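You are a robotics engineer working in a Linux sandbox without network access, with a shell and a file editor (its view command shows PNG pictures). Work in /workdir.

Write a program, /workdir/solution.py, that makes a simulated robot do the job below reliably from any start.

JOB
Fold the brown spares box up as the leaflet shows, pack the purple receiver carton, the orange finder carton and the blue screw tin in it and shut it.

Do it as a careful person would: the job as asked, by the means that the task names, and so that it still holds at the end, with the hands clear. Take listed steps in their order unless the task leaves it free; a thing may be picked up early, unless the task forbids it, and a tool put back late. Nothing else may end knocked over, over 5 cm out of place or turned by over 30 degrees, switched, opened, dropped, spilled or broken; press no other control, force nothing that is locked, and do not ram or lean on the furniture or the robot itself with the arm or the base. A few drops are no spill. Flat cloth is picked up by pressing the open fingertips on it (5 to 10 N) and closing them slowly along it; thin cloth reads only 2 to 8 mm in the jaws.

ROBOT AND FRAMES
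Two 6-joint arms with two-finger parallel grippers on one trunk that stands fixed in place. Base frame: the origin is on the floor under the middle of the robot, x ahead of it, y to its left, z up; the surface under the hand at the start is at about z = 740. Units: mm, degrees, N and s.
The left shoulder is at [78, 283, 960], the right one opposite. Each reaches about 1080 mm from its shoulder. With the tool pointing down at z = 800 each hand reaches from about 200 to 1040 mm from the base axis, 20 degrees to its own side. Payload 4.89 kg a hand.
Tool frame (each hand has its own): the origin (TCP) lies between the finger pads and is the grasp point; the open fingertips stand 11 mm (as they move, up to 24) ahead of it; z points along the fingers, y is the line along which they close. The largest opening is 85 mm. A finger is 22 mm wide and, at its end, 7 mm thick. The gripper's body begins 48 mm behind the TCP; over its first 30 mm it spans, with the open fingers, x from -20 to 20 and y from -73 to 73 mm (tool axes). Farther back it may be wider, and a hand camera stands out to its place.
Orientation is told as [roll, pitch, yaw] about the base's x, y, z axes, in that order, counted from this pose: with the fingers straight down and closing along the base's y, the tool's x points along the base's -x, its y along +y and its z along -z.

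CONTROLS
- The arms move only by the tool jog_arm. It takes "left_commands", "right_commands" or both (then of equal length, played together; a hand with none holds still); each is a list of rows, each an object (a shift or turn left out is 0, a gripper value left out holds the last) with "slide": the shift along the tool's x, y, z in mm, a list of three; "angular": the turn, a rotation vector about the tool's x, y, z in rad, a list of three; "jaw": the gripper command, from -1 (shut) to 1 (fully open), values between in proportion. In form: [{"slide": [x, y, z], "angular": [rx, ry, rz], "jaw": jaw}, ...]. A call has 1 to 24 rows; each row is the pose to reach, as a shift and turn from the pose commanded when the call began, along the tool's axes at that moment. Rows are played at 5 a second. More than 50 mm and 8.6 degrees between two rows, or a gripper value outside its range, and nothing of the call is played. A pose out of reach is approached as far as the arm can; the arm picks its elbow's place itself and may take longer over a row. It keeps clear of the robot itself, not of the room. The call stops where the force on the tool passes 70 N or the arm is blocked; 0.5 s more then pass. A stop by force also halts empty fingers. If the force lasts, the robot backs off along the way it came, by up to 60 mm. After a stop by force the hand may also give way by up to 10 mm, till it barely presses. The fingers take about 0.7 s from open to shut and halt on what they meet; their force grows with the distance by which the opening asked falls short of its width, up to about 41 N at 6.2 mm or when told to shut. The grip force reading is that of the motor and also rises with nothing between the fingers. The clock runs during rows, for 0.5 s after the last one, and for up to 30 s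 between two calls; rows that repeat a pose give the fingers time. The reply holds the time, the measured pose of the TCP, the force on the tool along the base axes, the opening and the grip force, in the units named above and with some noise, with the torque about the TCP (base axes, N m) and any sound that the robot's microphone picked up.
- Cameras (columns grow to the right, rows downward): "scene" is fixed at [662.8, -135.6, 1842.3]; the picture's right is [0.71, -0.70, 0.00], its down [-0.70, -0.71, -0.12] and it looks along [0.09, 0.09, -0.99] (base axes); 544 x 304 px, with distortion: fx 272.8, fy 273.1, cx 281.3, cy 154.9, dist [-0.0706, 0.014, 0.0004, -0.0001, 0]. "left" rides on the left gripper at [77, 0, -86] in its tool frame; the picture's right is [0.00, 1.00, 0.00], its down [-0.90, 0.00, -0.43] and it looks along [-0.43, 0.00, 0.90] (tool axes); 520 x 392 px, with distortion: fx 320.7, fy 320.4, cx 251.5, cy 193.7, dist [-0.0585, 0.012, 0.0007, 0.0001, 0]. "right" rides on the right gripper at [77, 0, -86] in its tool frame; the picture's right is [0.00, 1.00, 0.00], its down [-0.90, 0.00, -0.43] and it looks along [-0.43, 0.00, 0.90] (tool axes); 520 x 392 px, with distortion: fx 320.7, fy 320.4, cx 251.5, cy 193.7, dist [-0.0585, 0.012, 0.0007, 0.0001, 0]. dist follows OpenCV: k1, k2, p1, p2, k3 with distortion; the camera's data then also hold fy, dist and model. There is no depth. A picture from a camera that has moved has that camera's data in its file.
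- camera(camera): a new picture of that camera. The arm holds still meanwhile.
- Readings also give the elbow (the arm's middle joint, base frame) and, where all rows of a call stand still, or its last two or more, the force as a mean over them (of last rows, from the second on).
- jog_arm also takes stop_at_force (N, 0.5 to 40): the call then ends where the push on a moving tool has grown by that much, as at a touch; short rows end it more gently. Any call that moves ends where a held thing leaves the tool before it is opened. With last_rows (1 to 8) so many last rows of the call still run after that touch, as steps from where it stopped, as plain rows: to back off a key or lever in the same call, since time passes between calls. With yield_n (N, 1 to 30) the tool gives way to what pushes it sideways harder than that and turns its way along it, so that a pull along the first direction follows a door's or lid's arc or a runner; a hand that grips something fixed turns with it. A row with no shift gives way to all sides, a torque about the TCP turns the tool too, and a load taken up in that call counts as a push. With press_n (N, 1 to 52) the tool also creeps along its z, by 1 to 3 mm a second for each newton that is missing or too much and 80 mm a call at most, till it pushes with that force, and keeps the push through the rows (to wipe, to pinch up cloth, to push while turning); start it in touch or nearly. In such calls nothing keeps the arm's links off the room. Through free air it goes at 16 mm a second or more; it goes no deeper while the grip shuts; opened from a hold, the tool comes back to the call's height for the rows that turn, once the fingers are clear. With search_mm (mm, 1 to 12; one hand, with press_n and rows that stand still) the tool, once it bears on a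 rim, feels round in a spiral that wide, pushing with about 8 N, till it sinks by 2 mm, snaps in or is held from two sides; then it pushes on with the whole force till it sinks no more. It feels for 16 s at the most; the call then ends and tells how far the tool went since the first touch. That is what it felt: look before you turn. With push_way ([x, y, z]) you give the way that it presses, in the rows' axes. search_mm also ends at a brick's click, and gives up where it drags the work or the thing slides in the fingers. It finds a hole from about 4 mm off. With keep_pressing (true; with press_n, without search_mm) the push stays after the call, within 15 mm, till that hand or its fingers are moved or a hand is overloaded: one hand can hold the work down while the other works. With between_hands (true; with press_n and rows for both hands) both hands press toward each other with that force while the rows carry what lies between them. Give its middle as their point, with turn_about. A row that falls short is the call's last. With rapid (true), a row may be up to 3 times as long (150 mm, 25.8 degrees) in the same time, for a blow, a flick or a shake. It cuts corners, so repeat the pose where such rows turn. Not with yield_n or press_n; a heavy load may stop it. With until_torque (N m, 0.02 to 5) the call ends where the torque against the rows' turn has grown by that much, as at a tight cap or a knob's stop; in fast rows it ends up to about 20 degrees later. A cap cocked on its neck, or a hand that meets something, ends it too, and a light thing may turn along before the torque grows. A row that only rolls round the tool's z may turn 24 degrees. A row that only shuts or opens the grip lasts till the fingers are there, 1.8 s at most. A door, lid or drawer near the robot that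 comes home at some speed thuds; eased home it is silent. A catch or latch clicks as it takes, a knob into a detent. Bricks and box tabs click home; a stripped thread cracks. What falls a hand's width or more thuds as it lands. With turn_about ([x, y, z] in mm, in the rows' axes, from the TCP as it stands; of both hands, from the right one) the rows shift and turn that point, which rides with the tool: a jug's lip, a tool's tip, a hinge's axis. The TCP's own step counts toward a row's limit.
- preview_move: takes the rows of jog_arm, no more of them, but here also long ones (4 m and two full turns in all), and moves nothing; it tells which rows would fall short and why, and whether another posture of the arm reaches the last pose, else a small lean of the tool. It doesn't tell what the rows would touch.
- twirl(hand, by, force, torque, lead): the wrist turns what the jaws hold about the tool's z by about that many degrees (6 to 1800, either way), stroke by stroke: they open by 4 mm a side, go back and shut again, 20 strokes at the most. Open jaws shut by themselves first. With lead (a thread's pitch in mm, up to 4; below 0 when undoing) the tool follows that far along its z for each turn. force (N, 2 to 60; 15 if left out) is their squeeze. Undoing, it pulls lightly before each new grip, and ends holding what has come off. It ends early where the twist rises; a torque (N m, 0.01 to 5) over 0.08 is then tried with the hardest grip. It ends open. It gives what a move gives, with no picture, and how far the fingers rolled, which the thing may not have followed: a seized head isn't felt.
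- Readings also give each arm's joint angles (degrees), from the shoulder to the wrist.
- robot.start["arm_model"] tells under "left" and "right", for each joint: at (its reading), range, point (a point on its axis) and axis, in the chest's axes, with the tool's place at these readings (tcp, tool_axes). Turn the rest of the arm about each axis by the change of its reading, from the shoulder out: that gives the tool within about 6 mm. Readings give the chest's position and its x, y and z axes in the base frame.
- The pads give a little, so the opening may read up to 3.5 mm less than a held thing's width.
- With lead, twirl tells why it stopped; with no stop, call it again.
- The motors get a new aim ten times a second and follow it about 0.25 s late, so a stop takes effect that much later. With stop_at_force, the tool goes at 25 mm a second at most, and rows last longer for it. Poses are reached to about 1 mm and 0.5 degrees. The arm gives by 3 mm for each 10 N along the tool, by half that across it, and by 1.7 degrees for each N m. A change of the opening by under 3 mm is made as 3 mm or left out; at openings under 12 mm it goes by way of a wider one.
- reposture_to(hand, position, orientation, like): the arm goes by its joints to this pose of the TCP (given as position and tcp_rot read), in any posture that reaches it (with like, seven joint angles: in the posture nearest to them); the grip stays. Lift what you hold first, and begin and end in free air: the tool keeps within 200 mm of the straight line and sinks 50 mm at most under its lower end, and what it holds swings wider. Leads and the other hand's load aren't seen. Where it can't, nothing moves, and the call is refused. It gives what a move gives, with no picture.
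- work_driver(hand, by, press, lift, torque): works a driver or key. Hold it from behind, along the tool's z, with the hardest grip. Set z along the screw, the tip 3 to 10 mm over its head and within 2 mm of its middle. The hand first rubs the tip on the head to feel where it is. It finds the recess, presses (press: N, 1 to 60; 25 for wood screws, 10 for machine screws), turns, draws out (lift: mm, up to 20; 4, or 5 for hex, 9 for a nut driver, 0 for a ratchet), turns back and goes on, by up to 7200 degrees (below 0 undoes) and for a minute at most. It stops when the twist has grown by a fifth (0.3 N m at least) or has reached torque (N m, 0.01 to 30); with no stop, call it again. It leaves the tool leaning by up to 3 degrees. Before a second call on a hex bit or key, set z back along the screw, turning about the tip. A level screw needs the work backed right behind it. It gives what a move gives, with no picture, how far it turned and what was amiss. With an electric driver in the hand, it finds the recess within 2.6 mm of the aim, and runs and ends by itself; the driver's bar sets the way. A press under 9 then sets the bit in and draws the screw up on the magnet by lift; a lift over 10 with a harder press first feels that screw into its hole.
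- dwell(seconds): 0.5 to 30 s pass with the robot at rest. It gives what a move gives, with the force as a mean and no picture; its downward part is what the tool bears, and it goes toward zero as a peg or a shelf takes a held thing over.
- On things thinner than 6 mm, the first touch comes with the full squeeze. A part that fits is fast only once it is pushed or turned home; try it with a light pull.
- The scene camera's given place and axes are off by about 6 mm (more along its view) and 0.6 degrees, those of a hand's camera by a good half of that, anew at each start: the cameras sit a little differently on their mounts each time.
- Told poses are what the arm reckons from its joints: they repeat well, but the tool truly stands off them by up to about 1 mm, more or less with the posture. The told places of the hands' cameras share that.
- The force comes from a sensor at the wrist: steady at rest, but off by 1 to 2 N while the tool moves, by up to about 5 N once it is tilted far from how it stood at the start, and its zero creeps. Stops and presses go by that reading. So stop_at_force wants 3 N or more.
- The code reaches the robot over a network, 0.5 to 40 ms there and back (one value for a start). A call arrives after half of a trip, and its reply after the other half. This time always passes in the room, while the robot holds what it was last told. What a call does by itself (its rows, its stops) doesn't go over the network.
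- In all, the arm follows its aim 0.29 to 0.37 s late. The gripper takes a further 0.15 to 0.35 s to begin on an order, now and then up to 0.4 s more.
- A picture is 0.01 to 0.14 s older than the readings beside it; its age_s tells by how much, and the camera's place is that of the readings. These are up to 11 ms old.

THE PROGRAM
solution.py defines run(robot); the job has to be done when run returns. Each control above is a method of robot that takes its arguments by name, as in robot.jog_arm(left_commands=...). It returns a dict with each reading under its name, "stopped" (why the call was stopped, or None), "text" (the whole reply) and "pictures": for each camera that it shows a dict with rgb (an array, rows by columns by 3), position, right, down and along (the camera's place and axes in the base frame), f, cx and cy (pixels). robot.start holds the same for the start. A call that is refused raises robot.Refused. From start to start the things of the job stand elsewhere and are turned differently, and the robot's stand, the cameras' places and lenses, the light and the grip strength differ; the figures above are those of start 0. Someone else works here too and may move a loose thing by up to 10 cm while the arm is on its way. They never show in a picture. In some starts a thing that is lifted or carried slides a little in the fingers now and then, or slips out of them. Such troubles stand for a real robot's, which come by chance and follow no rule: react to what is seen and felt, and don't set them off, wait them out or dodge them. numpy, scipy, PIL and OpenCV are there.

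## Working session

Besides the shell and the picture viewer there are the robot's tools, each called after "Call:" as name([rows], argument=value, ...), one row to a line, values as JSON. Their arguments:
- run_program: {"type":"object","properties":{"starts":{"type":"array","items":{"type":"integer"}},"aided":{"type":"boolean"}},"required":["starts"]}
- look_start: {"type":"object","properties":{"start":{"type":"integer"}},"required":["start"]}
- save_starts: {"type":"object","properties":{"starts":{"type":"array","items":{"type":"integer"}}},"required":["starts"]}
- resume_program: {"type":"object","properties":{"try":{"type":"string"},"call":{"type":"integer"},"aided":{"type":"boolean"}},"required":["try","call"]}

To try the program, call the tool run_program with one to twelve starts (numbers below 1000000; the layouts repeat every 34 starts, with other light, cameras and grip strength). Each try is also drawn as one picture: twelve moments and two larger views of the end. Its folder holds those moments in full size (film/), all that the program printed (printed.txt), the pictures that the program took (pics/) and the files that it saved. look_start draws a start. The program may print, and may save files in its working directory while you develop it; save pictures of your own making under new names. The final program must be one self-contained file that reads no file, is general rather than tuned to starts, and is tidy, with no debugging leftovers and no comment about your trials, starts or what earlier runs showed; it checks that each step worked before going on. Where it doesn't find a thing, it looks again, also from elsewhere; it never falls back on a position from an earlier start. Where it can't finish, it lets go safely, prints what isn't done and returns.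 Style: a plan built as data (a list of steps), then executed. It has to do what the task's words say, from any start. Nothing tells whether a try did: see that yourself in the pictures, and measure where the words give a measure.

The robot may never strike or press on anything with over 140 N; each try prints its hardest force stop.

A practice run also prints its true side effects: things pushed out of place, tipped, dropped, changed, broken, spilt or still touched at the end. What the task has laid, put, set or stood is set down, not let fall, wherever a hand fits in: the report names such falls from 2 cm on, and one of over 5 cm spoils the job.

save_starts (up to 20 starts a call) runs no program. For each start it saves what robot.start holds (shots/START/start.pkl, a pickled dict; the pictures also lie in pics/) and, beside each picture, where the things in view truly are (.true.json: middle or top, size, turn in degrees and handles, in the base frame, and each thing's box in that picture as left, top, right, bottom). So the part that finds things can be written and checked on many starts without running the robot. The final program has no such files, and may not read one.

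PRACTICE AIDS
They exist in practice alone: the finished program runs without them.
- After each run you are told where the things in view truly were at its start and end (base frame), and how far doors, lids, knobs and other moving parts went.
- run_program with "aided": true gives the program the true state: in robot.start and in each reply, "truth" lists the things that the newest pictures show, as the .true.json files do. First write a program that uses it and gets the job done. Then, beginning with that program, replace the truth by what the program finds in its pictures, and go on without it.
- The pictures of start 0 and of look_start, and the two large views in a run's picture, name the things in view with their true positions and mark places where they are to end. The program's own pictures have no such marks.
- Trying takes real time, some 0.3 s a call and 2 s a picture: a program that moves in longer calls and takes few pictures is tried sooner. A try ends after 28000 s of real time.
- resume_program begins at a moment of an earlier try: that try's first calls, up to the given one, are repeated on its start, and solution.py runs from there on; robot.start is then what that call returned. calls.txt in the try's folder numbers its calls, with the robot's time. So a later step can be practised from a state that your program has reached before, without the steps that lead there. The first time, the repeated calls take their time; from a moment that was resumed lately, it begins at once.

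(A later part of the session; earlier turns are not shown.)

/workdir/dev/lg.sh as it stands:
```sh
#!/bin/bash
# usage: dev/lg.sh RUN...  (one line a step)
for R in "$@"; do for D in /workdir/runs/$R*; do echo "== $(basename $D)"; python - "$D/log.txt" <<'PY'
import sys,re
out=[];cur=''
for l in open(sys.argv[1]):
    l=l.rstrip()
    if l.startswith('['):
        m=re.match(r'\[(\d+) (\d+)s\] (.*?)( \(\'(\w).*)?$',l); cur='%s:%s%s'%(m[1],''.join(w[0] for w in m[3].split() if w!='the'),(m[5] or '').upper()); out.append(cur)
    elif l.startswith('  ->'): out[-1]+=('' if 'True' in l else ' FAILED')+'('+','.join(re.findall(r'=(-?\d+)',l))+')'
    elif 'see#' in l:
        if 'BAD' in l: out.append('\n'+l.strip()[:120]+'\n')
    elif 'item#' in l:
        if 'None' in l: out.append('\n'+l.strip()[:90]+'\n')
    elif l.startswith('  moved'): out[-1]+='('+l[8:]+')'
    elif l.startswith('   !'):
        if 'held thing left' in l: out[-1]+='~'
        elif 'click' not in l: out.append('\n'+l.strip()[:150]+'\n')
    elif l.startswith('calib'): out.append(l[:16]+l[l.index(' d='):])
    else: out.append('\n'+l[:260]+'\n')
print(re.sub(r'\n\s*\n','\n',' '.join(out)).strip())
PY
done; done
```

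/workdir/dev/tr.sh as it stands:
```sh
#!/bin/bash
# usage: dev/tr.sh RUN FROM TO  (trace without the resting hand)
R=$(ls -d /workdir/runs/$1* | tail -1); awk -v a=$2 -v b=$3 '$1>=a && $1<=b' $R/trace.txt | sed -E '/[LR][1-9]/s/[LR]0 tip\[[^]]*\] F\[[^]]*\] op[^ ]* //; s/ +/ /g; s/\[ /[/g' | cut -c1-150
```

Call:
run_program(starts=[136,138,142,144,146,150], aided=true)

```text
start 136: the program ran to its end; ended at 990 s after 418 calls; force stops 0; side effects: none; picture: runs/067_start136/film.png
truly, at the start (base frame, mm): brown spares box middle [829.0, 79.0, 741.0], turned 136.0 degrees; purple receiver carton middle [766.0, 338.0, 749.0], turned -171.0 degrees; brown spares box inside top [828.0, 78.0, 743.0], turned 136.0 degrees; orange finder carton middle [818.0, 426.0, 749.0], turned 70.0 degrees; blue screw tin middle [884.0, -406.0, 749.0], turned -162.0 degrees; brown spares box lid flap middle [629.0, -128.0, 741.0], turned to 0.0 degrees (shut 90.0, open 0.0); brown spares box left lid wing middle [763.0, -134.0, 741.0], turned to 0.0 degrees (shut 90.0, open 0.0); brown spares box lid middle [692.0, -62.0, 741.0], turned to 0.0 degrees (shut 90.0, open 0.0); brown spares box right side middle [749.0, 156.0, 741.0], turned to 0.0 degrees (shut 90.0, open 0.0); brown spares box right lid wing middle [618.0, 5.0, 741.0], turned to 0.0 degrees (shut 90.0, open 0.0); brown spares box right front ear middle [820.0, 229.0, 741.0], turned to -0.0 degrees (shut 90.0, open 0.0); brown spares box right back ear middle [680.0, 83.0, 741.0], turned to 0.0 degrees (shut 90.0, open 0.0); brown spares box back wall middle [759.0, 6.0, 741.0], turned to -0.0 degrees (shut 90.0, open 0.0); brown spares box left back ear middle [839.0, -70.0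, 741.0], turned to 0.0 degrees (shut 90.0, open 0.0)
truly, at the end (base frame, mm): brown spares box middle [734.0, 83.0, 741.0], turned -177.0 degrees; purple receiver carton middle [775.0, 97.0, 752.0], turned 3.0 degrees; brown spares box inside top [734.0, 82.0, 743.0], turned -177.0 degrees; orange finder carton middle [694.0, 94.0, 752.0], turned 3.0 degrees; brown spares box right lid wing middle [652.0, 75.0, 770.0], turned to 89.9 degrees (shut 90.0, open 0.0); brown spares box right side middle [647.0, 79.0, 766.0], turned to 89.4 degrees (shut 90.0, open 0.0); brown spares box wall top middle [730.0, 157.0, 789.0], turned to 92.1 degrees (shut 90.0, open 0.0); brown spares box lid middle [734.0, 76.0, 788.0], turned to 93.7 degrees (shut 90.0, open 0.0); brown spares box lid flap middle [730.0, 148.0, 767.0], turned to 86.0 degrees (shut 90.0, open 0.0); brown spares box inner wall middle [730.0, 153.0, 766.0], turned to 87.1 degrees (shut 90.0, open 0.0); brown spares box front wall middle [730.0, 160.0, 766.0], turned to 89.4 degrees (shut 90.0, open 0.0); brown spares box right back ear middle [678.0, 7.0, 766.0], turned to 89.4 degrees (shut 90.0, open 0.0); brown spares box back wall middle [738.0, 6.0, 766.0], turned to 87.4 degrees (shut 90.0, open 0.0); brown spares box left lid wing middle [814.0, 83.0, 770.0], turned to 95.7 degrees (shut 90.0, open 0.0); brown spares box left side middle [820.0, 88.0, 766.0], turned to 89.4 degrees (shut 90.0, open 0.0); brown spares box left back ear middle [797.0, 13.0, 766.0], turned to 89.4 degrees (shut 90.0, open 0.0)
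truly, parts that move: brown spares box lid flap turns from 90 (shut) to 0 (open) degrees: 0 at the start, 0 to 107.9 on the way, 86 at the end; brown spares box left lid wing turns from 90 (shut) to 0 (open) degrees: 0 at the start, 0 to 163 on the way, 95.7 at the end; brown spares box lid turns from 90 (shut) to 0 (open) degrees: 0 at the start, -0.5 to 93.7 on the way, 93.7 at the end; brown spares box right side turns from 90 (shut) to 0 (open) degrees: 0 at the start, 0 to 154.2 on the way, 89.4 at the end; brown spares box right lid wing turns from 90 (shut) to 0 (open) degrees: 0 at the start, 0 to 159.9 on the way, 89.9 at the end; brown spares box right front ear turns from 90 (shut) to 0 (open) degrees: -0 at the start, -57.7 to 160.8 on the way, 89.6 at the end; brown spares box right back ear turns from 90 (shut) to 0 (open) degrees: 0 at the start, -57.7 to 163.8 on the way, 89.4 at the end; brown spares box back wall turns from 90 (shut) to 0 (open) degrees: -0 at the start, -0.1 to 90.5 on the way, 87.4 at the end

start 138: the program ran to its end; ended at 913 s after 406 calls; force stops 0; side effects: none; picture: runs/067_start138/film.png
truly, at the start (base frame, mm): brown spares box middle [595.0, -54.0, 741.0], turned -85.0 degrees; purple receiver carton middle [444.0, 137.0, 749.0], turned -90.0 degrees; brown spares box inside top [596.0, -54.0, 743.0], turned -85.0 degrees; orange finder carton middle [291.0, -46.0, 749.0], turned -174.0 degrees; blue screw tin middle [1015.0, -172.0, 749.0], turned -20.0 degrees; leaflet middle [688.0, 346.0, 873.0], turned -5.0 degrees; brown spares box left side middle [585.0, 56.0, 741.0], turned to 0.0 degrees (shut 90.0, open 0.0); brown spares box left back ear middle [684.0, 65.0, 741.0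], turned to 0.0 degrees (shut 90.0, open 0.0); brown spares box left front ear middle [483.0, 46.0, 741.0], turned to -0.0 degrees (shut 90.0, open 0.0); brown spares box left lid wing middle [784.0, 64.0, 741.0], turned to 0.0 degrees (shut 90.0, open 0.0); brown spares box back wall middle [695.0, -45.0, 741.0], turned to -0.0 degrees (shut 90.0, open 0.0); brown spares box right side middle [605.0, -165.0, 741.0], turned to 0.0 degrees (shut 90.0, open 0.0); brown spares box right back ear middle [705.0, -155.0, 741.0], turned to 0.0 degrees (shut 90.0, open 0.0); brown spares box front wall middle [494.0, -64.0, 741.0], turned to -0.0 degrees (shut 90.0, open 0.0); brown spares box wall top middle [467.0, -66.0, 741.0], turned to -0.0 degrees (shut 90.0, open 0.0); brown spares box lid middle [790.0, -36.0, 741.0], turned to 0.0 degrees (shut 90.0, open 0.0)
truly, at the end (base frame, mm): brown spares box middle [584.0, -28.0, 741.0], turned -70.0 degrees; brown spares box left lid wing middle [560.0, 50.0, 770.0], turned to 90.4 degrees (shut 90.0, open 0.0); brown spares box left side middle [555.0, 54.0, 766.0], turned to 89.4 degrees (shut 90.0, open 0.0); brown spares box wall top middle [515.0, -53.0, 789.0], turned to 90.7 degrees (shut 90.0, open 0.0); brown spares box lid middle [590.0, -26.0, 788.0], turned to 93.5 degrees (shut 90.0, open 0.0); brown spares box lid flap middle [522.0, -50.0, 767.0], turned to 86.1 degrees (shut 90.0, open 0.0); brown spares box inner wall middle [518.0, -52.0, 766.0], turned to 88.5 degrees (shut 90.0, open 0.0); brown spares box front wall middle [511.0, -54.0, 766.0], turned to 89.4 degrees (shut 90.0, open 0.0); brown spares box back wall middle [657.0, -2.0, 766.0], turned to 87.5 degrees (shut 90.0, open 0.0); brown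 spares box right side middle [613.0, -110.0, 766.0], turned to 89.4 degrees (shut 90.0, open 0.0); brown spares box right lid wing middle [615.0, -102.0, 770.0], turned to 96.4 degrees (shut 90.0, open 0.0); leaflet middle [688.0, 346.0, 873.0], turned -5.0 degrees
truly, parts that move: brown spares box left side turns from 90 (shut) to 0 (open) degrees: 0 at the start, 0 to 157.5 on the way, 89.4 at the end; brown spares box left back ear turns from 90 (shut) to 0 (open) degrees: 0 at the start, -68.2 to 161.5 on the way, 89.4 at the end; brown spares box left front ear turns from 90 (shut) to 0 (open) degrees: -0 at the start, -68.2 to 154.9 on the way, 89.6 at the end; brown spares box left lid wing turns from 90 (shut) to 0 (open) degrees: 0 at the start, 0 to 161.9 on the way, 90.4 at the end; brown spares box back wall turns from 90 (shut) to 0 (open) degrees: -0 at the start, -0.1 to 90.5 on the way, 87.5 at the end; brown spares box right side turns from 90 (shut) to 0 (open) degrees: 0 at the start, 0 to 157.5 on the way, 89.4 at the end; brown spares box right back ear turns from 90 (shut) to 0 (open) degrees: 0 at the start, -68.3 to 161.2 on the way, 89.4 at the end; brown spares box front wall turns from 90 (shut) to 0 (open) degrees: -0 at the start, -0 to 92.1 on the way, 89.4 at the end

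start 142: the program ran to its end; ended at 958 s after 424 calls; force stops 0; side effects: none; picture: runs/067_start142/film.png
truly, at the start (base frame, mm): brown spares box middle [716.0, 19.0, 741.0], turned -77.0 degrees; purple receiver carton middle [394.0, 57.0, 749.0], turned -81.0 degrees; brown spares box inside top [718.0, 20.0, 743.0], turned -77.0 degrees; orange finder carton middle [261.0, 107.0, 749.0], turned 140.0 degrees; blue screw tin middle [969.0, -75.0, 749.0], turned 112.0 degrees; leaflet middle [675.0, 337.0, 873.0], turned 2.0 degrees; brown spares box right front ear middle [641.0, -111.0, 741.0], turned to -0.0 degrees (shut 90.0, open 0.0); brown spares box inner wall middle [565.0, -15.0, 741.0], turned to 0.0 degrees (shut 90.0, open 0.0); brown spares box wall top middle [591.0, -9.0, 741.0], turned to -0.0 degrees (shut 90.0, open 0.0); brown spares box front wall middle [618.0, -3.0, 741.0], turned to -0.0 degrees (shut 90.0, open 0.0); brown spares box right side middle [741.0, -88.0, 741.0], turned to 0.0 degrees (shut 90.0, open 0.0); brown spares box left side middle [692.0, 127.0, 741.0], turned to 0.0 degrees (shut 90.0, open 0.0); brown spares box left back ear middle [790.0, 149.0, 741.0], turned to 0.0 degrees (shut 90.0, open 0.0); brown spares box left front ear middle [592.0, 105.0, 741.0], turned to -0.0 degrees (shut 90.0, open 0.0); brown spares box left lid wing middle [889.0, 161.0, 741.0], turned to 0.0 degrees (shut 90.0, open 0.0); brown spares box right back ear middle [839.0, -66.0, 741.0], turned to 0.0 degrees (shut 90.0, open 0.0)
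truly, at the end (base frame, mm): brown spares box middle [616.0, -9.0, 741.0], turned -106.0 degrees; brown spares box inside top [617.0, -10.0, 743.0], turned -106.0 degrees; blue screw tin middle [656.0, -21.0, 752.0], turned -117.0 degrees; brown spares box right lid wing middle [597.0, -89.0, 770.0], turned to 89.9 degrees (shut 90.0, open 0.0); brown spares box right side middle [591.0, -93.0, 766.0], turned to 89.4 degrees (shut 90.0, open 0.0); brown spares box wall top middle [545.0, 11.0, 789.0], turned to 91.1 degrees (shut 90.0, open 0.0); brown spares box lid middle [623.0, -11.0, 788.0], turned to 93.5 degrees (shut 90.0, open 0.0); brown spares box lid flap middle [553.0, 9.0, 767.0], turned to 86.2 degrees (shut 90.0, open 0.0); brown spares box inner wall middle [549.0, 10.0, 766.0], turned to 88.1 degrees (shut 90.0, open 0.0); brown spares box front wall middle [542.0, 12.0, 766.0], turned to 89.4 degrees (shut 90.0, open 0.0); brown spares box left front ear middle [562.0, 67.0, 766.0], turned to 89.6 degrees (shut 90.0, open 0.0); brown spares box back wall middle [690.0, -31.0, 766.0], turned to 87.5 degrees (shut 90.0, open 0.0); brown spares box left lid wing middle [642.0, 66.0, 770.0], turned to 96.3 degrees (shut 90.0, open 0.0); brown spares box left side middle [640.0, 74.0, 766.0], turned to 89.4 degrees (shut 90.0, open 0.0); brown spares box left back ear middle [703.0, 27.0, 766.0], turned to 89.4 degrees (shut 90.0, open 0.0); leaflet middle [675.0, 337.0, 873.0], turned 2.0 degrees
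truly, parts that move: brown spares box right front ear turns from 90 (shut) to 0 (open) degrees: -0 at the start, -68.1 to 164.8 on the way, 89.6 at the end; brown spares box inner wall turns from 90 (shut) to 0 (open) degrees: 0 at the start, 0 to 109.3 on the way, 88.1 at the end; brown spares box wall top turns from 90 (shut) to 0 (open) degrees: -0 at the start, -0 to 97.2 on the way, 91.1 at the end; brown spares box front wall turns from 90 (shut) to 0 (open) degrees: -0 at the start, -0.1 to 91.2 on the way, 89.4 at the end; brown spares box right side turns from 90 (shut) to 0 (open) degrees: 0 at the start, 0 to 157.5 on the way, 89.4 at the end; brown spares box left side turns from 90 (shut) to 0 (open) degrees: 0 at the start, 0 to 155.1 on the way, 89.4 at the end; brown spares box left back ear turns from 90 (shut) to 0 (open) degrees: 0 at the start, -60.5 to 158.6 on the way, 89.4 at the end; brown spares box left front ear turns from 90 (shut) to 0 (open) degrees: -0 at the start, -60.5 to 156.4 on the way, 89.6 at the end

start 144: the program ran to its end; ended at 938 s after 414 calls; force stops 0; side effects: none; picture: runs/067_start144/film.png
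truly, at the start (base frame, mm): brown spares box middle [829.0, 34.0, 741.0], turned 6.0 degrees; purple receiver carton middle [1037.0, 354.0, 749.0], turned -177.0 degrees; brown spares box inside top [829.0, 36.0, 743.0], turned 6.0 degrees; orange finder carton middle [744.0, 450.0, 749.0], turned -155.0 degrees; blue screw tin middle [780.0, -303.0, 749.0], turned -125.0 degrees; brown spares box left front ear middle [729.0, -78.0, 741.0], turned to -0.0 degrees (shut 90.0, open 0.0); brown spares box left side middle [719.0, 24.0, 741.0], turned to 0.0 degrees (shut 90.0, open 0.0); brown spares box inner wall middle [845.0, -120.0, 741.0], turned to 0.0 degrees (shut 90.0, open 0.0); brown spares box wall top middle [842.0, -93.0, 741.0], turned to -0.0 degrees (shut 90.0, open 0.0); brown spares box front wall middle [839.0, -66.0, 741.0], turned to -0.0 degrees (shut 90.0, open 0.0); brown spares box lid flap middle [801.0, 320.0, 741.0], turned to 0.0 degrees (shut 90.0, open 0.0); brown spares box left lid wing middle [710.0, 223.0, 741.0], turned to 0.0 degrees (shut 90.0, open 0.0); brown spares box left back ear middle [710.0, 123.0, 741.0], turned to 0.0 degrees (shut 90.0, open 0.0); brown spares box lid middle [810.0, 230.0, 741.0], turned to 0.0 degrees (shut 90.0, open 0.0); brown spares box right front ear middle [949.0, -57.0, 741.0], turned to -0.0 degrees (shut 90.0, open 0.0); brown spares box back wall middle [820.0, 135.0, 741.0], turned to -0.0 degrees (shut 90.0, open 0.0)
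truly, at the end (base frame, mm): brown spares box inside top [759.0, 85.0, 743.0], turned 4.0 degrees; brown spares box left lid wing middle [677.0, 82.0, 769.0], turned to 89.8 degrees (shut 90.0, open 0.0); brown spares box left side middle [673.0, 77.0, 766.0], turned to 90.0 degrees (shut 90.0, open 0.0); brown spares box wall top middle [765.0, 10.0, 790.0], turned to 88.2 degrees (shut 90.0, open 0.0); brown spares box lid middle [759.0, 91.0, 788.0], turned to 93.8 degrees (shut 90.0, open 0.0); brown spares box lid flap middle [764.0, 19.0, 767.0], turned to 85.9 degrees (shut 90.0, open 0.0); brown spares box inner wall middle [764.0, 14.0, 766.0], turned to 91.0 degrees (shut 90.0, open 0.0); brown spares box front wall middle [765.0, 7.0, 766.0], turned to 89.4 degrees (shut 90.0, open 0.0); brown spares box back wall middle [754.0, 161.0, 766.0], turned to 87.5 degrees (shut 90.0, open 0.0); brown spares box right side middle [846.0, 90.0, 766.0], turned to 89.4 degrees (shut 90.0, open 0.0)
truly, parts that move: brown spares box left front ear turns from 90 (shut) to 0 (open) degrees: -0 at the start, -58.3 to 158 on the way, 89.6 at the end; brown spares box left side turns from 90 (shut) to 0 (open) degrees: 0 at the start, 0 to 154.4 on the way, 90 at the end; brown spares box inner wall turns from 90 (shut) to 0 (open) degrees: 0 at the start, 0 to 109.3 on the way, 91 at the end; brown spares box wall top turns from 90 (shut) to 0 (open) degrees: -0 at the start, -0 to 97.4 on the way, 88.2 at the end; brown spares box front wall turns from 90 (shut) to 0 (open) degrees: -0 at the start, -0 to 93.8 on the way, 89.4 at the end; brown spares box lid flap turns from 90 (shut) to 0 (open) degrees: 0 at the start, 0 to 105.5 on the way, 85.9 at the end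; brown spares box left lid wing turns from 90 (shut) to 0 (open) degrees: 0 at the start, 0 to 161.5 on the way, 89.8 at the end; brown spares box left back ear turns from 90 (shut) to 0 (open) degrees: 0 at the start, -58.2 to 168.3 on the way, 89.4 at the end

start 146: the program ran to its end; ended at 928 s after 407 calls; force stops 0; side effects: none; picture: runs/067_start146/film.png
truly, at the start (base frame, mm): brown spares box middle [643.0, 32.0, 741.0], turned -62.0 degrees; purple receiver carton middle [302.0, 101.0, 749.0], turned -87.0 degrees; brown spares box inside top [645.0, 33.0, 743.0], turned -62.0 degrees; orange finder carton middle [408.0, 173.0, 749.0], turned -136.0 degrees; blue screw tin middle [948.0, -60.0, 749.0], turned 169.0 degrees; leaflet middle [737.0, 407.0, 873.0], turned -6.0 degrees; brown spares box left back ear middle [681.0, 176.0, 741.0], turned to 0.0 degrees (shut 90.0, open 0.0); brown spares box left side middle [592.0, 130.0, 741.0], turned to 0.0 degrees (shut 90.0, open 0.0); brown spares box left lid wing middle [773.0, 213.0, 741.0], turned to 0.0 degrees (shut 90.0, open 0.0); brown spares box right front ear middle [603.0, -113.0, 741.0], turned to -0.0 degrees (shut 90.0, open 0.0); brown spares box left front ear middle [501.0, 83.0, 741.0], turned to -0.0 degrees (shut 90.0, open 0.0); brown spares box right side middle [694.0, -66.0, 741.0], turned to 0.0 degrees (shut 90.0, open 0.0); brown spares box back wall middle [732.0, 79.0, 741.0], turned to -0.0 degrees (shut 90.0, open 0.0); brown spares box lid middle [817.0, 123.0, 741.0], turned to 0.0 degrees (shut 90.0, open 0.0); brown spares box wall top middle [529.0, -27.0, 741.0], turned to -0.0 degrees (shut 90.0, open 0.0); brown spares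 box inner wall middle [505.0, -40.0, 741.0], turned to 0.0 degrees (shut 90.0, open 0.0)
truly, at the end (base frame, mm): brown spares box middle [600.0, -1.0, 741.0], turned -64.0 degrees; brown spares box inside top [602.0, -1.0, 743.0], turned -64.0 degrees; brown spares box left lid wing middle [568.0, 74.0, 770.0], turned to 90.0 degrees (shut 90.0, open 0.0); brown spares box left side middle [562.0, 77.0, 766.0], turned to 89.4 degrees (shut 90.0, open 0.0); brown spares box wall top middle [534.0, -33.0, 790.0], turned to 89.1 degrees (shut 90.0, open 0.0); brown spares box lid middle [606.0, 2.0, 788.0], turned to 93.3 degrees (shut 90.0, open 0.0); brown spares box lid flap middle [541.0, -30.0, 768.0], turned to 86.3 degrees (shut 90.0, open 0.0); brown spares box inner wall middle [537.0, -32.0, 766.0], turned to 90.0 degrees (shut 90.0, open 0.0); brown spares box front wall middle [531.0, -35.0, 766.0], turned to 89.4 degrees (shut 90.0, open 0.0); brown spares box back wall middle [670.0, 32.0, 766.0], turned to 87.4 degrees (shut 90.0, open 0.0); brown spares box right side middle [638.0, -80.0, 766.0], turned to 89.4 degrees (shut 90.0, open 0.0); leaflet middle [737.0, 407.0, 873.0], turned -6.0 degrees
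truly, parts that move: brown spares box left back ear turns from 90 (shut) to 0 (open) degrees: 0 at the start, -65.2 to 161.2 on the way, 89.4 at the end; brown spares box left side turns from 90 (shut) to 0 (open) degrees: 0 at the start, 0 to 156.6 on the way, 89.4 at the end; brown spares box left lid wing turns from 90 (shut) to 0 (open) degrees: 0 at the start, 0 to 161.1 on the way, 90 at the end; brown spares box right front ear turns from 90 (shut) to 0 (open) degrees: -0 at the start, -68.3 to 159.7 on the way, 89.6 at the end; brown spares box left front ear turns from 90 (shut) to 0 (open) degrees: -0 at the start, -65.3 to 160.5 on the way, 89.6 at the end; brown spares box right side turns from 90 (shut) to 0 (open) degrees: 0 at the start, 0 to 157.5 on the way, 89.4 at the end; brown spares box back wall turns from 90 (shut) to 0 (open) degrees: -0 at the start, -0.1 to 90.5 on the way, 87.4 at the end; brown spares box lid turns from 90 (shut) to 0 (open) degrees: 0 at the start, -0.6 to 93.3 on the way, 93.3 at the end

start 150: the program ran to its end; ended at 982 s after 425 calls; force stops 0; side effects: none; picture: runs/067_start150/film.png
truly, at the start (base frame, mm): brown spares box middle [750.0, 70.0, 741.0], turned 92.0 degrees; purple receiver carton middle [391.0, 210.0, 749.0], turned 88.0 degrees; brown spares box inside top [748.0, 70.0, 743.0], turned 92.0 degrees; orange finder carton middle [299.0, 95.0, 749.0], turned 149.0 degrees; blue screw tin middle [998.0, 15.0, 749.0], turned -169.0 degrees; leaflet middle [704.0, 379.0, 873.0], turned 13.0 degrees; brown spares box left lid wing middle [555.0, -38.0, 741.0], turned to 0.0 degrees (shut 90.0, open 0.0); brown spares box left back ear middle [654.0, -44.0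, 741.0], turned to 0.0 degrees (shut 90.0, open 0.0); brown spares box lid middle [554.0, 62.0, 741.0], turned to 0.0 degrees (shut 90.0, open 0.0); brown spares box lid flap middle [463.0, 59.0, 741.0], turned to 0.0 degrees (shut 90.0, open 0.0); brown spares box back wall middle [649.0, 66.0, 741.0], turned to -0.0 degrees (shut 90.0, open 0.0); brown spares box left side middle [754.0, -40.0, 741.0], turned to 0.0 degrees (shut 90.0, open 0.0); brown spares box right back ear middle [645.0, 176.0, 741.0], turned to 0.0 degrees (shut 90.0, open 0.0); brown spares box right lid wing middle [547.0, 162.0, 741.0], turned to 0.0 degrees (shut 90.0, open 0.0); brown spares box right side middle [745.0, 181.0, 741.0], turned to 0.0 degrees (shut 90.0, open 0.0)
truly, at the end (base frame, mm): brown spares box middle [658.0, 101.0, 741.0], turned 122.0 degrees; purple receiver carton middle [687.0, 80.0, 752.0], turned 122.0 degrees; brown spares box inside top [656.0, 101.0, 743.0], turned 122.0 degrees; orange finder carton middle [648.0, 140.0, 752.0], turned 123.0 degrees; blue screw tin middle [622.0, 80.0, 752.0], turned 73.0 degrees; brown spares box left lid wing middle [696.0, 31.0, 770.0], turned to 96.2 degrees (shut 90.0, open 0.0); brown spares box left side middle [704.0, 28.0, 766.0], turned to 89.4 degrees (shut 90.0, open 0.0); brown spares box left back ear middle [627.0, 12.0, 766.0], turned to 89.4 degrees (shut 90.0, open 0.0); brown spares box lid middle [652.0, 98.0, 788.0], turned to 93.8 degrees (shut 90.0, open 0.0); brown spares box wall top middle [720.0, 141.0, 790.0], turned to 90.3 degrees (shut 90.0, open 0.0); brown spares box lid flap middle [713.0, 136.0, 767.0], turned to 85.9 degrees (shut 90.0, open 0.0); brown spares box right back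 ear middle [564.0, 113.0, 766.0], turned to 89.4 degrees (shut 90.0, open 0.0); brown spares box inner wall middle [717.0, 139.0, 766.0], turned to 88.9 degrees (shut 90.0, open 0.0); brown spares box front wall middle [723.0, 142.0, 766.0], turned to 89.4 degrees (shut 90.0, open 0.0); brown spares box back wall middle [592.0, 60.0, 766.0], turned to 87.5 degrees (shut 90.0, open 0.0); brown spares box right lid wing middle [610.0, 169.0, 769.0], turned to 89.7 degrees (shut 90.0, open 0.0)
truly, parts that move: brown spares box left lid wing turns from 90 (shut) to 0 (open) degrees: 0 at the start, 0 to 163.8 on the way, 96.2 at the end; brown spares box left back ear turns from 90 (shut) to 0 (open) degrees: 0 at the start, -66 to 158.7 on the way, 89.4 at the end; brown spares box lid turns from 90 (shut) to 0 (open) degrees: 0 at the start, -0.6 to 93.8 on the way, 93.8 at the end; brown spares box lid flap turns from 90 (shut) to 0 (open) degrees: 0 at the start, 0 to 104.6 on the way, 85.9 at the end; brown spares box back wall turns from 90 (shut) to 0 (open) degrees: -0 at the start, -1.1 to 90.5 on the way, 87.5 at the end; brown spares box left side turns from 90 (shut) to 0 (open) degrees: 0 at the start, 0 to 156.8 on the way, 89.4 at the end; brown spares box right back ear turns from 90 (shut) to 0 (open) degrees: 0 at the start, -64.1 to 162.6 on the way, 89.4 at the end; brown spares box right lid wing turns from 90 (shut) to 0 (open) degrees: 0 at the start, 0 to 162 on the way, 89.7 at the end
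```

```bash
cd /workdir; dev/lg.sh 067
```

```text
== 067_start136
calibrated True  d=(0.7 -1.4 0.3) 34:frsuL(92,-32,-32) 59:m(-87 -2 -285) 75:flsuL(93,-36,-36) 100:tlfeiL(79,87) 106:trbeiR(84,84) 124:trfeiL(82,87) 141:tlbeiL(83,87) 158:sfwuL(52,43,19) 183:riwiL~(90,81,98) 205:pthR(89,92,87) 218:frwuR(95) 242:ffuR(57) 267:m(0 4 -30) 281:flwuR(97) 303:llotR(32,0) 323:sbwuR(37,-0) 332:pprcL() 351:pofcL() 365:pbstR() 382:slR(87,94,86,96,90) 
The box is folded, packed and shut.
end: 418 calls 990s cpu 59s back=87 flap=86 front=89 inner=87 lbe=89 lfe=90 ls=89 lw=96 lid=94 rbe=89 rfe=90 rs=89 rw=90 top=92
== 067_start138
calibrated True  d=(2.6 -0.9 0.2) 33:flsuL(94,-38,-38) 56:frsuR(94,-39,-39) 82:tlfeiL(78,87) 98:trbeiR(82,87) 115:tlbeiL(82,87) 132:trfeiR(86,87) 148:sfwuR(52,44,18) 173:riwiR~(90,81,98) 195:pthL(89,91,88) 208:flwuL(96) 231:frwuR(97) 257:m(-2 28 -345) 270:ffuL(58) 293:llotL(28,-0) 313:sbwuL(37,-0) 320:pprcL() 340:pofcL() 355:pbstR() 372:slL(88,94,86,90,96) 
The box is folded, packed and shut.
end: 406 calls 912s cpu 32s back=88 flap=86 front=89 inner=88 lbe=89 lfe=90 ls=89 lw=90 lid=94 rbe=89 rfe=90 rs=89 rw=96 top=91
== 067_start142
see#1 l ok d=(8.9 8.8 -0.1) 0.1s BAD
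 calibrated True  d=(-0.1 0.8 -0.1) 34:frsuR(94,-38,-38) 58:m(-91 -31 -345) 73:flsuL(93,-34,-34) 96:tlfeiL(84,86) 102:tlbeiL(80,86) 118:trfeiR(84,85) 135:trbeiR(82,87) 151:sfwuR(52,47,18) 176:riwiR~(90,81,98) 198:pthL(89,91,88) 210:ffuL(58) 234:frwuR(98) 262:m(-1 1 -45) 278:flwuL(97) 303:llotR(25,-0) 325:sbwuR(37,-0) 343:pprcR() 360:pofcR() 374:pbstR() 390:slR(88,94,86,96,90) 
The box is folded, packed and shut.
end: 424 calls 958s cpu 37s back=88 flap=86 front=89 inner=88 lbe=89 lfe=90 ls=89 lw=96 lid=94 rbe=89 rfe=90 rs=89 rw=90 top=91
== 067_start144
calibrated True  d=(0.4 -0.3 -0.1) 38:flsuR(92,-32,-32) 61:m(-90 60 15) 75:frsuL(94,-38,-38) 98:trfeiL(78,87) 104:trbeiL(80,88) 122:tlfeiR(80,86) 139:tlbeiL(86,84) 155:sfwuR 
see#22 r ok d=(-1.1 0.2 0.2) front 50/53 top 52/35 inner 6/20 1.2s BAD
(53,35,20) 182:riwiR~(90,81,98) 205:pthR(89,91,88) 217:ffuL(55) 239:frwuL(96) 264:m(28 -4 -15) 276:flwuL(96) 300:llotL(32,-0) 320:sbwuL(36,-0) 328:pprcL() 347:pofcL() 364:pbstR() 380:slL(88,94,86,90,96) 
The box is folded, packed and shut.
end: 414 calls 938s cpu 33s back=88 flap=86 front=89 inner=91 lbe=89 lfe=90 ls=90 lw=90 lid=94 rbe=89 rfe=90 rs=89 rw=96 top=88
== 067_start146
calibrated True  d=(-0.2 -0.9 -0.5) 34:flsuL(94,-37,-37) 57:frsuR(94,-39,-39) 83:trbeiR(80,88) 89:tlbeiL(82,87) 106:tlfeiL(82,87) 112:trfeiR(82,87) 129:sfwuR(52,43,21) 154:riwiR(90,81,98) 175:pthL(89,91,88) 187:ffuL(58) 210:m(-31 -31 -360) 222:flwuL(95) 245:frwuR(97) 272:llotL(22,-1) 295:sbwuL(37,-0) 302:pprcL() 320:pofcL() 334:pbstR() 351:slL FAILED(87,93,86,90,96) 386:slL(87,93,86,90,96) 
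The box is folded, packed and shut.
end: 407 calls 928s cpu 33s back=87 flap=86 front=89 inner=90 lbe=89 lfe=90 ls=89 lw=90 lid=93 rbe=89 rfe=90 rs=89 rw=96 top=89
== 067_start150
see#1 l ok d=(6.1 3.1 0.5) 0.1s BAD
 calibrated True  d=(1.3 0.5 0.4) 32:flsuR(94,-37,-37) 55:m(-1 -60 0) 69:frsuL(93,-36,-36) 93:trfeiL(82,87) 99:trbeiL(83,87) 116:tlfeiR(79,87) 133:tlbeiR(81,87) 149:m(-91 61 30) 163:sfwuL(52,53,18) 186:riwiL~(90,78,101) 208:pthR(89,95,84) 220:frwuL(96) 243:ffuL(54) 269:m(-3 30 0) 281:flwuL(97) 303:llotL(29,-0) 324:sbwuR(37,-0) 342:pprcR() 360:pofcR() 374:pbstL() 390:slR(88,94,86,96,90) 
The box is folded, packed and shut.
end: 425 calls 982s cpu 48s back=88 flap=86 front=89 inner=89 lbe=89 lfe=90 ls=89 lw=96 lid=94 rbe=89 rfe=90 rs=89 rw=90 top=90
```

View /workdir/runs/067_start136/film.png

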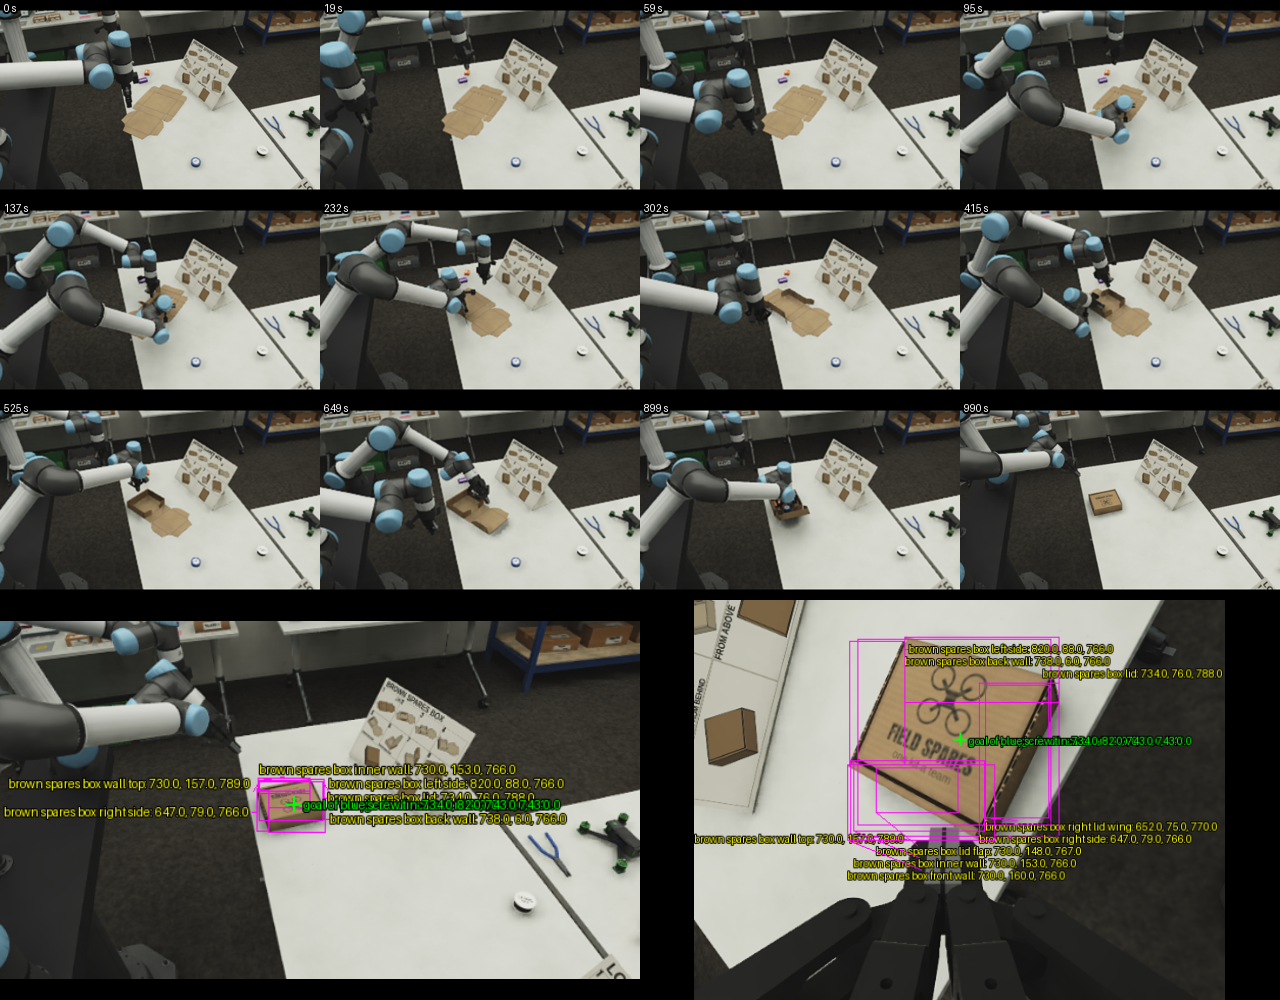

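```bash
cd /workdir && tail -12 runs/067_start146/log.txt | cut -c1-220; ls; ls *.png /tmp/*leaf* 2>/dev/null | head
```

```text
  see#38 r ok d=(0.3 -1.1 0.3) 0.5s 
  item#38 blue s 641 19 0 true [642.  19. 752.] -15 tilt 0
  -> True 
[351 788s] shut the lid ('left', (0, 1), ((0, -72.5, 51), 45, 270, 1))
  see#39 l ok d=(0.6 -0.5 0.4) 0.5s 
  see#40 l ok d=(-0.1 -0.5 -0.4) back 88/87 lid 85/93 rbe 81/89 lbe 83/89 1.3s 
  -> False back=87 lid=93 flap=86 lw=90 rw=96
[386 868s] shut the lid ('left', (0, 1), None)
  see#41 l ok d=(-0.3 0.4 -0.3) back 89/87 lid 102/93 flap 56/86 rfe 83/90 rbe 81/89 lbe 83/89 1.3s 
  -> True back=87 lid=93 flap=86 lw=90 rw=96
The box is folded, packed and shut.
end: 407 calls 928s cpu 33s back=87 flap=86 front=89 inner=90 lbe=89 lfe=90 ls=89 lw=90 lid=93 rbe=89 rfe=90 rs=89 rw=96 top=89
__pycache__
dev
old
pics
runs
shots
showtrue.py
solution.py
src
start0
/tmp/leaf.png
```

View /tmp/leaf.png

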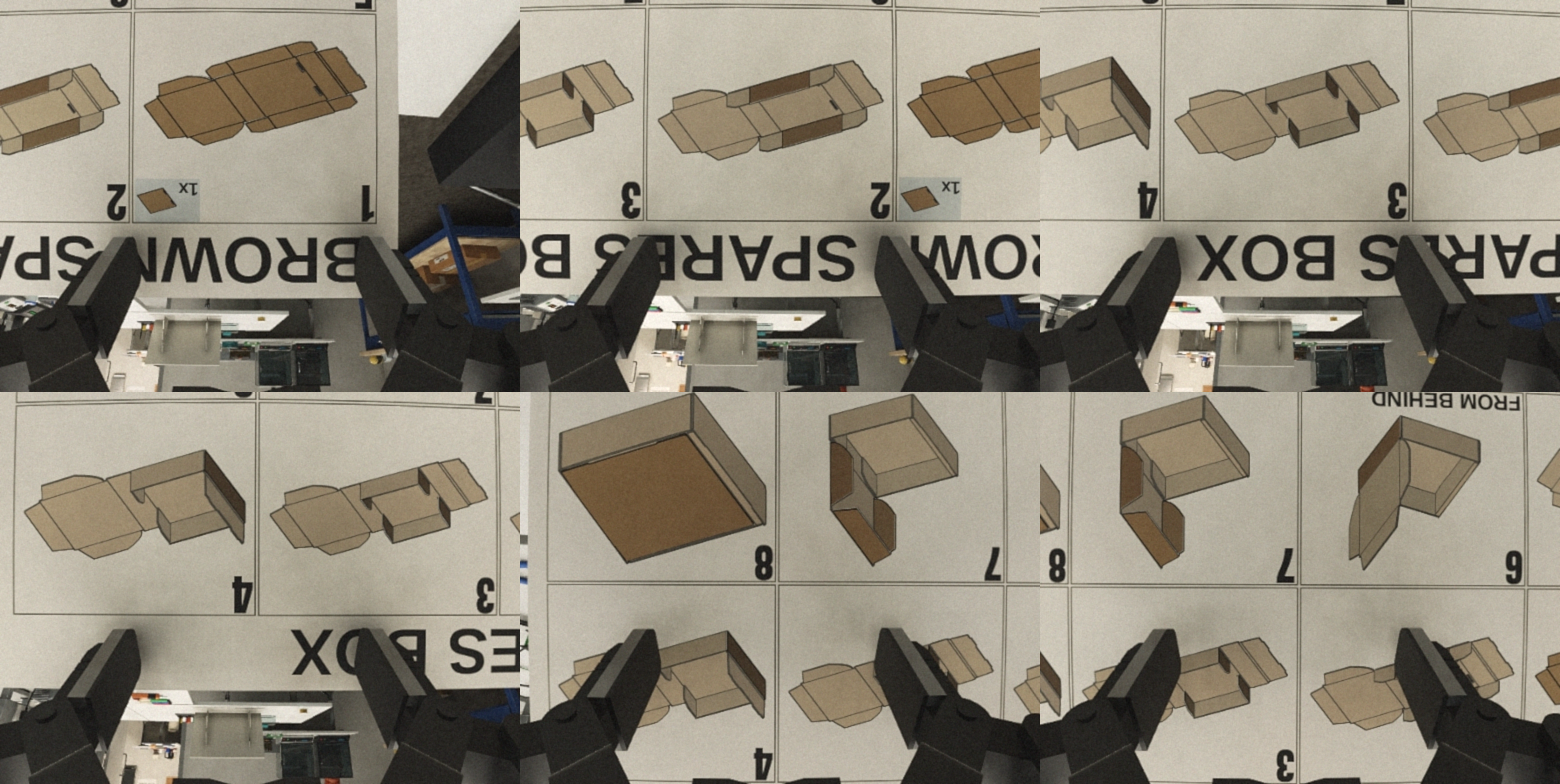

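```bash
cd /workdir && grep -h -B1 -- "-> True back=8.*lid=9" runs/06[3-7]*/log.txt | grep see | cut -c1-120; cat dev/dumps.py; cat dev/vtest.py
```

```text
  see#48 l ok d=(0.9 -0.3 0.2) back 87/87 lid 90/93 rw 90/97 1.8s 
  see#41 r ok d=(0.1 -1.9 0.0) back 87/87 lid 90/93 1.9s 
  see#43 r ok d=(0.8 1.3 -0.3) inner 87/94 back 88/87 lid 90/93 lbe 81/89 lw 90/96 1.6s 
  see#41 r ok d=(-0.4 -1.9 0.2) back 88/87 lid 90/94 lfe 83/90 1.3s 
  see#44 r ok d=(0.8 -1.4 0.6) back 88/87 lid 90/93 lw 90/96 1.6s 
  see#42 r ok d=(-1.0 -1.4 0.1) top 86/92 back 88/87 lid 90/94 flap 56/86 lbe 81/89 1.7s 
  see#42 l ok d=(3.1 -1.1 -0.4) top 84/91 back 88/88 lid 89/94 rw 90/96 1.0s 
  see#43 r ok d=(-0.1 1.2 -0.1) top 85/91 back 89/88 lid 89/94 flap 56/86 rbe 83/89 lbe 82/89 lw 90/96 1.3s 
  see#42 l ok d=(-1.8 -0.9 0.3) back 88/88 lid 90/94 flap 56/86 1.0s 
  see#41 l ok d=(-0.3 0.4 -0.3) back 89/87 lid 102/93 flap 56/86 rfe 83/90 rbe 81/89 lbe 83/89 1.3s 
  see#44 r ok d=(0.8 0.0 0.2) top 83/90 back 87/88 lid 96/94 flap 57/86 lbe 83/89 lw 90/96 1.9s 
import pickle,glob,sys,numpy as np,cv2
G={}
exec(''.join(open(f).read() for f in sorted(glob.glob('/workdir/src/*.py'))),G); globals().update(G)
np.set_printoptions(precision=1,suppress=True,linewidth=200)
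def load(run): return pickle.load(open(f'/workdir/runs/{run}/dumps.pkl','rb'))
def pic(d,mount=None):
    data=dict(d['data']); data['rgb']=cv2.imdecode(data['rgb'],1)[...,::-1]
    p=Picture(d['camera'],data,np.r_[d['mount'] if mount is None else mount,0,0][:8],[Posture(d['shoulder'][h],Pose(*q)) for h,q in d['poses'].items()]); p.rgb=data['rgb']; return p
def full(d): return {**dict.fromkeys(PANELS,0.0),**d['truth']}
def draw(p,state,col=(0,255,0),im=None,k=2):
    im=cv2.resize(np.uint8(p.rgb[...,::-1]),None,fx=k,fy=k,interpolation=cv2.INTER_CUBIC) if im is None else im
    r=BOX.rims(p,state)
    for s in BOX.spans.values(): cv2.polylines(im,[np.int32((r[1,s]+.5)*k*16-8)],True,col,1,cv2.LINE_AA,4)
    return im
from dumps import *
import dumps,types,os
def cases(since=40):
    for f in sorted(glob.glob('/workdir/runs/*/dumps.pkl')):
        run=f.split('/')[-2]
        if int(run[:3])<since: continue
        for d in load(run):
            for u in d['uses']:
                if u[0]=='measure' and u[2] and d['truth'] and 'poses' in d: yield run,d,u
def test(C,show=8):
    out=[];E={}
    for run,d,u in C:
        b=types.SimpleNamespace(state=dict(u[1]),arms=None); e=Eyes(b,[]); ok=e.measure(pic(d),u[2],u[5] if len(u)>5 else ({},)); t=d['truth']
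        for n in u[2]:
            if n in t and n not in('top','inner'):
                er=b.state[n]-t[n]; E.setdefault(n.split()[-1],[]).append(er)
                if abs(er)>show or not ok: out.append('%s#%d %s %.0f/%.0f%s'%(run[:3],d['n'],n,b.state[n],t[n],'' if ok else ' NO'))
    print('  ',{k:'%d:%.1f'%(len(v),np.median(np.abs(v))) for k,v in E.items()}); print('  ','; '.join(out))
if __name__=='__main__':
    C=list(cases()); print(len(C))
    for par in sys.argv[1:] or ['']:
        exec(par,dumps.G); print(par); test(C)
```

```bash
cd /workdir && cp -r src old/src_v1_swapped 2>/dev/null; dev/tr.sh 067_start138 257 320 | cut -c1-150; grep -o "mass[^,]*," shots/0/pics/*.true.json | head -3
```

```text
258 575s L4 tip[-49.8 176.2 10.7] F[1. -0.3 -0.1] op0.0/22 
259 576s L2 tip[-49.6 176. 90.1] F[0.2 -1.1 -2.1] op0.0/22 
260 581s R17 tip[410.4 -178.8 201.8] F[-0.4 0.3 -0.3] op0.0/21 
261 587s L24 tip[80.9 7.4 80.9] F[-0.9 0.6 0. ] op35.1/0 
262 588s L1 tip[86.3 -0.4 80. ] F[-0.9 -0.1 -0.4] op35.1/0 
263 591s L15 tip[86.9 -0.1 22.3] F[-0.4 0.1 -0.6] op35.1/0 stop_=6 
264 593s L4 tip[86.8 -0.2 21.8] F[-0.5 0.2 -0.1] op3.0/23 
265 594s L3 tip[54. 25. 22.1] F[-0.5 0.1 -0.1] op3.0/23 
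266 596s L4 tip[86.8 0. 21.8] F[-0.2 -0.2 0. ] op30.0/0 
267 598s L6 tip[86.7 -0.2 80.4] F[-0.5 0.1 -0.6] op30.0/0 
268 602s L15 tip[46.9 38.8 264.5] F[-0.1 0.3 -0.4] op0.0/23 
269 602s L1 tip[46.8 38.9 264.3] F[-0.2 0.2 -0.5] op0.0/23 
271 606s L10 tip[-331.1 45.5 199.5] F[-0.3 0.2 -0.2] op0.0/22 
272 609s R15 tip[-31.1 157.5 89.4] F[1.5 0.3 -0.8] op0.0/21 
273 614s R22 tip[-30.7 158.5 9.8] F[1.5 1.1 0.4] op0.0/18 stop_=4.0 STOP 
274 616s R8 tip[-30.7 157.9 9.6] F[3.5 -6.7 35. ] op0.0/18 press=50.0 
275 618s R3 tip[-30.5 157.9 9.7] F[1. -4.9 49.2] op0.0/18 press=50.0 keep_=True 
276 621s L10 tip[10.7 245.4 270.5] F[-0.7 -0.1 -0.6] op0.0/22 
277 622s L1 tip[10.2 246.8 269.7] F[-0.7 -0.5 -0.3] op0.0/23 
279 626s L12 tip[-0.3 324.4 79.7] F[-0.6 0.1 -0.4] op0.0/22 
280 627s L2 tip[-0.6 311.4 12.4] F[-0.8 0.4 0.3] op0.0/23 
281 628s L4 tip[-0.3 311.6 3.6] F[-0.9 -0. 0.6] op0.0/23 stop_=3 STOP 
282 630s L4 tip[-0. 325. 0.5] F[-0.1 -0.8 3.6] op0.0/22 
283 631s L3 tip[-0.5 318.5 0.6] F[-1. 3.6 3.1] op0.0/23 
284 632s L2 tip[-0.6 318.5 0.6] F[0.4 8.8 2.3] op0.0/18 
285 633s L2 tip[-0.7 318.5 0.8] F[4.2 18.6 0.2] op0.0/18 
286 636s L9 tip[-0.7 308.3 28. ] F[1.9 18.5 10.4] op0.0/18 flap=43
287 637s L3 tip[0.2 328.3 19.1] F[-0.5 -0. -0.2] op0.0/22 flap=18
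288 642s L23 tip[-0.7 270. 30.3] F[-0.2 4.5 -0.4] op0.0/18 flap=110
289 643s L0 tip[-0.6 269.9 30.3] F[0. 4.3 -0.4] op0.0/18 R0 tip[-30.9 157.6 9.7] F[0.5 -4.2 49.4] op0.0/18 secon=0.5 
290 646s L12 tip[-0.3 317.6 79.5] F[-0.3 -0.2 -0.5] op0.0/23 flap=58
291 648s L4 tip[-17.1 222.2 164.7] F[-0.4 0. -0.7] op0.0/23 
292 648s L1 tip[-17.4 222.3 164.7] F[-0.1 -0.1 -0.8] op0.0/23 
294 651s R4 tip[-29.3 156.8 10.2] F[1.2 0.8 0.8] op0.0/21 
295 652s R2 tip[-30.4 156.2 90. ] F[1.4 0.4 -0.8] op0.0/21 
296 656s R17 tip[20.4 -25.2 90. ] F[0.6 -1.6 0.1] op0.0/21 
297 661s R22 tip[21.3 -24.8 8.4] F[1. -1.5 1.2] op0.0/18 stop_=4.0 STOP 
298 664s R8 tip[21.2 -24.6 7.7] F[-0.7 -10.6 39.7] op0.0/18 press=50.0 
299 665s R3 tip[21.1 -24.6 7.7] F[-1.1 -6.7 49.4] op0.0/18 press=50.0 keep_=True 
300 669s L16 tip[44.3 83.4 264.8] F[-0.3 -0.2 -0.4] op0.0/23 
301 670s L1 tip[44.3 83.3 264.8] F[-0.3 0.1 -0.4] op0.0/23 
303 674s L14 tip[-82.2 217. 82.1] F[-0.6 0. 0.3] op30.7/0 
304 676s L4 tip[-82.2 204.3 13.7] F[-0.8 0.4 0.6] op30.7/0 
305 678s L4 tip[-82.6 204.6 13.2] F[-1.9 -0.4 0.2] op3.0/23 lw=90
306 681s L13 tip[-82.1 129.9 117.6] F[1.4 -0.6 -6.2] op3.3/23 lbe=88 lid=-2 rbe=88 rs=89
307 691s L0 tip[-82.4 129.9 117.5] F[1.5 0. -4.4] op3.3/23 R0 tip[19.6 -22. 7.7] F[-0.9 -5.6 50. ] op0.0/18 secon=10 
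308 693s L6 tip[-82.5 178.3 80.2] F[-0.7 0.1 0.4] op3.3/23 lbe=84 lid=-1 rbe=84
309 695s L4 tip[-82.2 178.3 80.4] F[0. -1.1 -0.5] op30.0/0 lbe=83 lid=0 rbe=83
310 696s L2 tip[-82.9 151.9 144.9] F[0.6 -0.7 -1.1] op30.0/0 back=28 ls=89
311 700s L13 tip[44.8 56.7 253.7] F[0. -0.2 -1.3] op0.0/22 
312 701s L1 tip[44.8 56.8 253.7] F[0. -0.1 -1.1] op0.0/23 
314 706s L19 tip[-0.9 269.5 83. ] F[-0.5 0.1 0.8] op0.0/22 
315 710s L13 tip[-0.7 89.4 162.6] F[-1.3 1.1 -0.2] op0.0/18 lid=9 rbe=89
316 716s L0 tip[-0.7 89.4 162.3] F[-0.6 1. 0.2] op0.0/18 R0 tip[19.7 -22.4 7.7] F[-0.5 -4.8 49.6] op0.0/18 secon=6 
317 719s L12 tip[-0.9 263.1 104.3] F[-0.4 0. -0.3] op0.0/22 back=37 lid=0 rbe=85
318 724s L22 tip[47.6 12.7 236.7] F[-0. 0.2 -0.6] op0.0/22 lbe=85
319 725s L1 tip[47.4 12.6 236.9] F[-0. 0.4 -0.3] op0.0/23 
```

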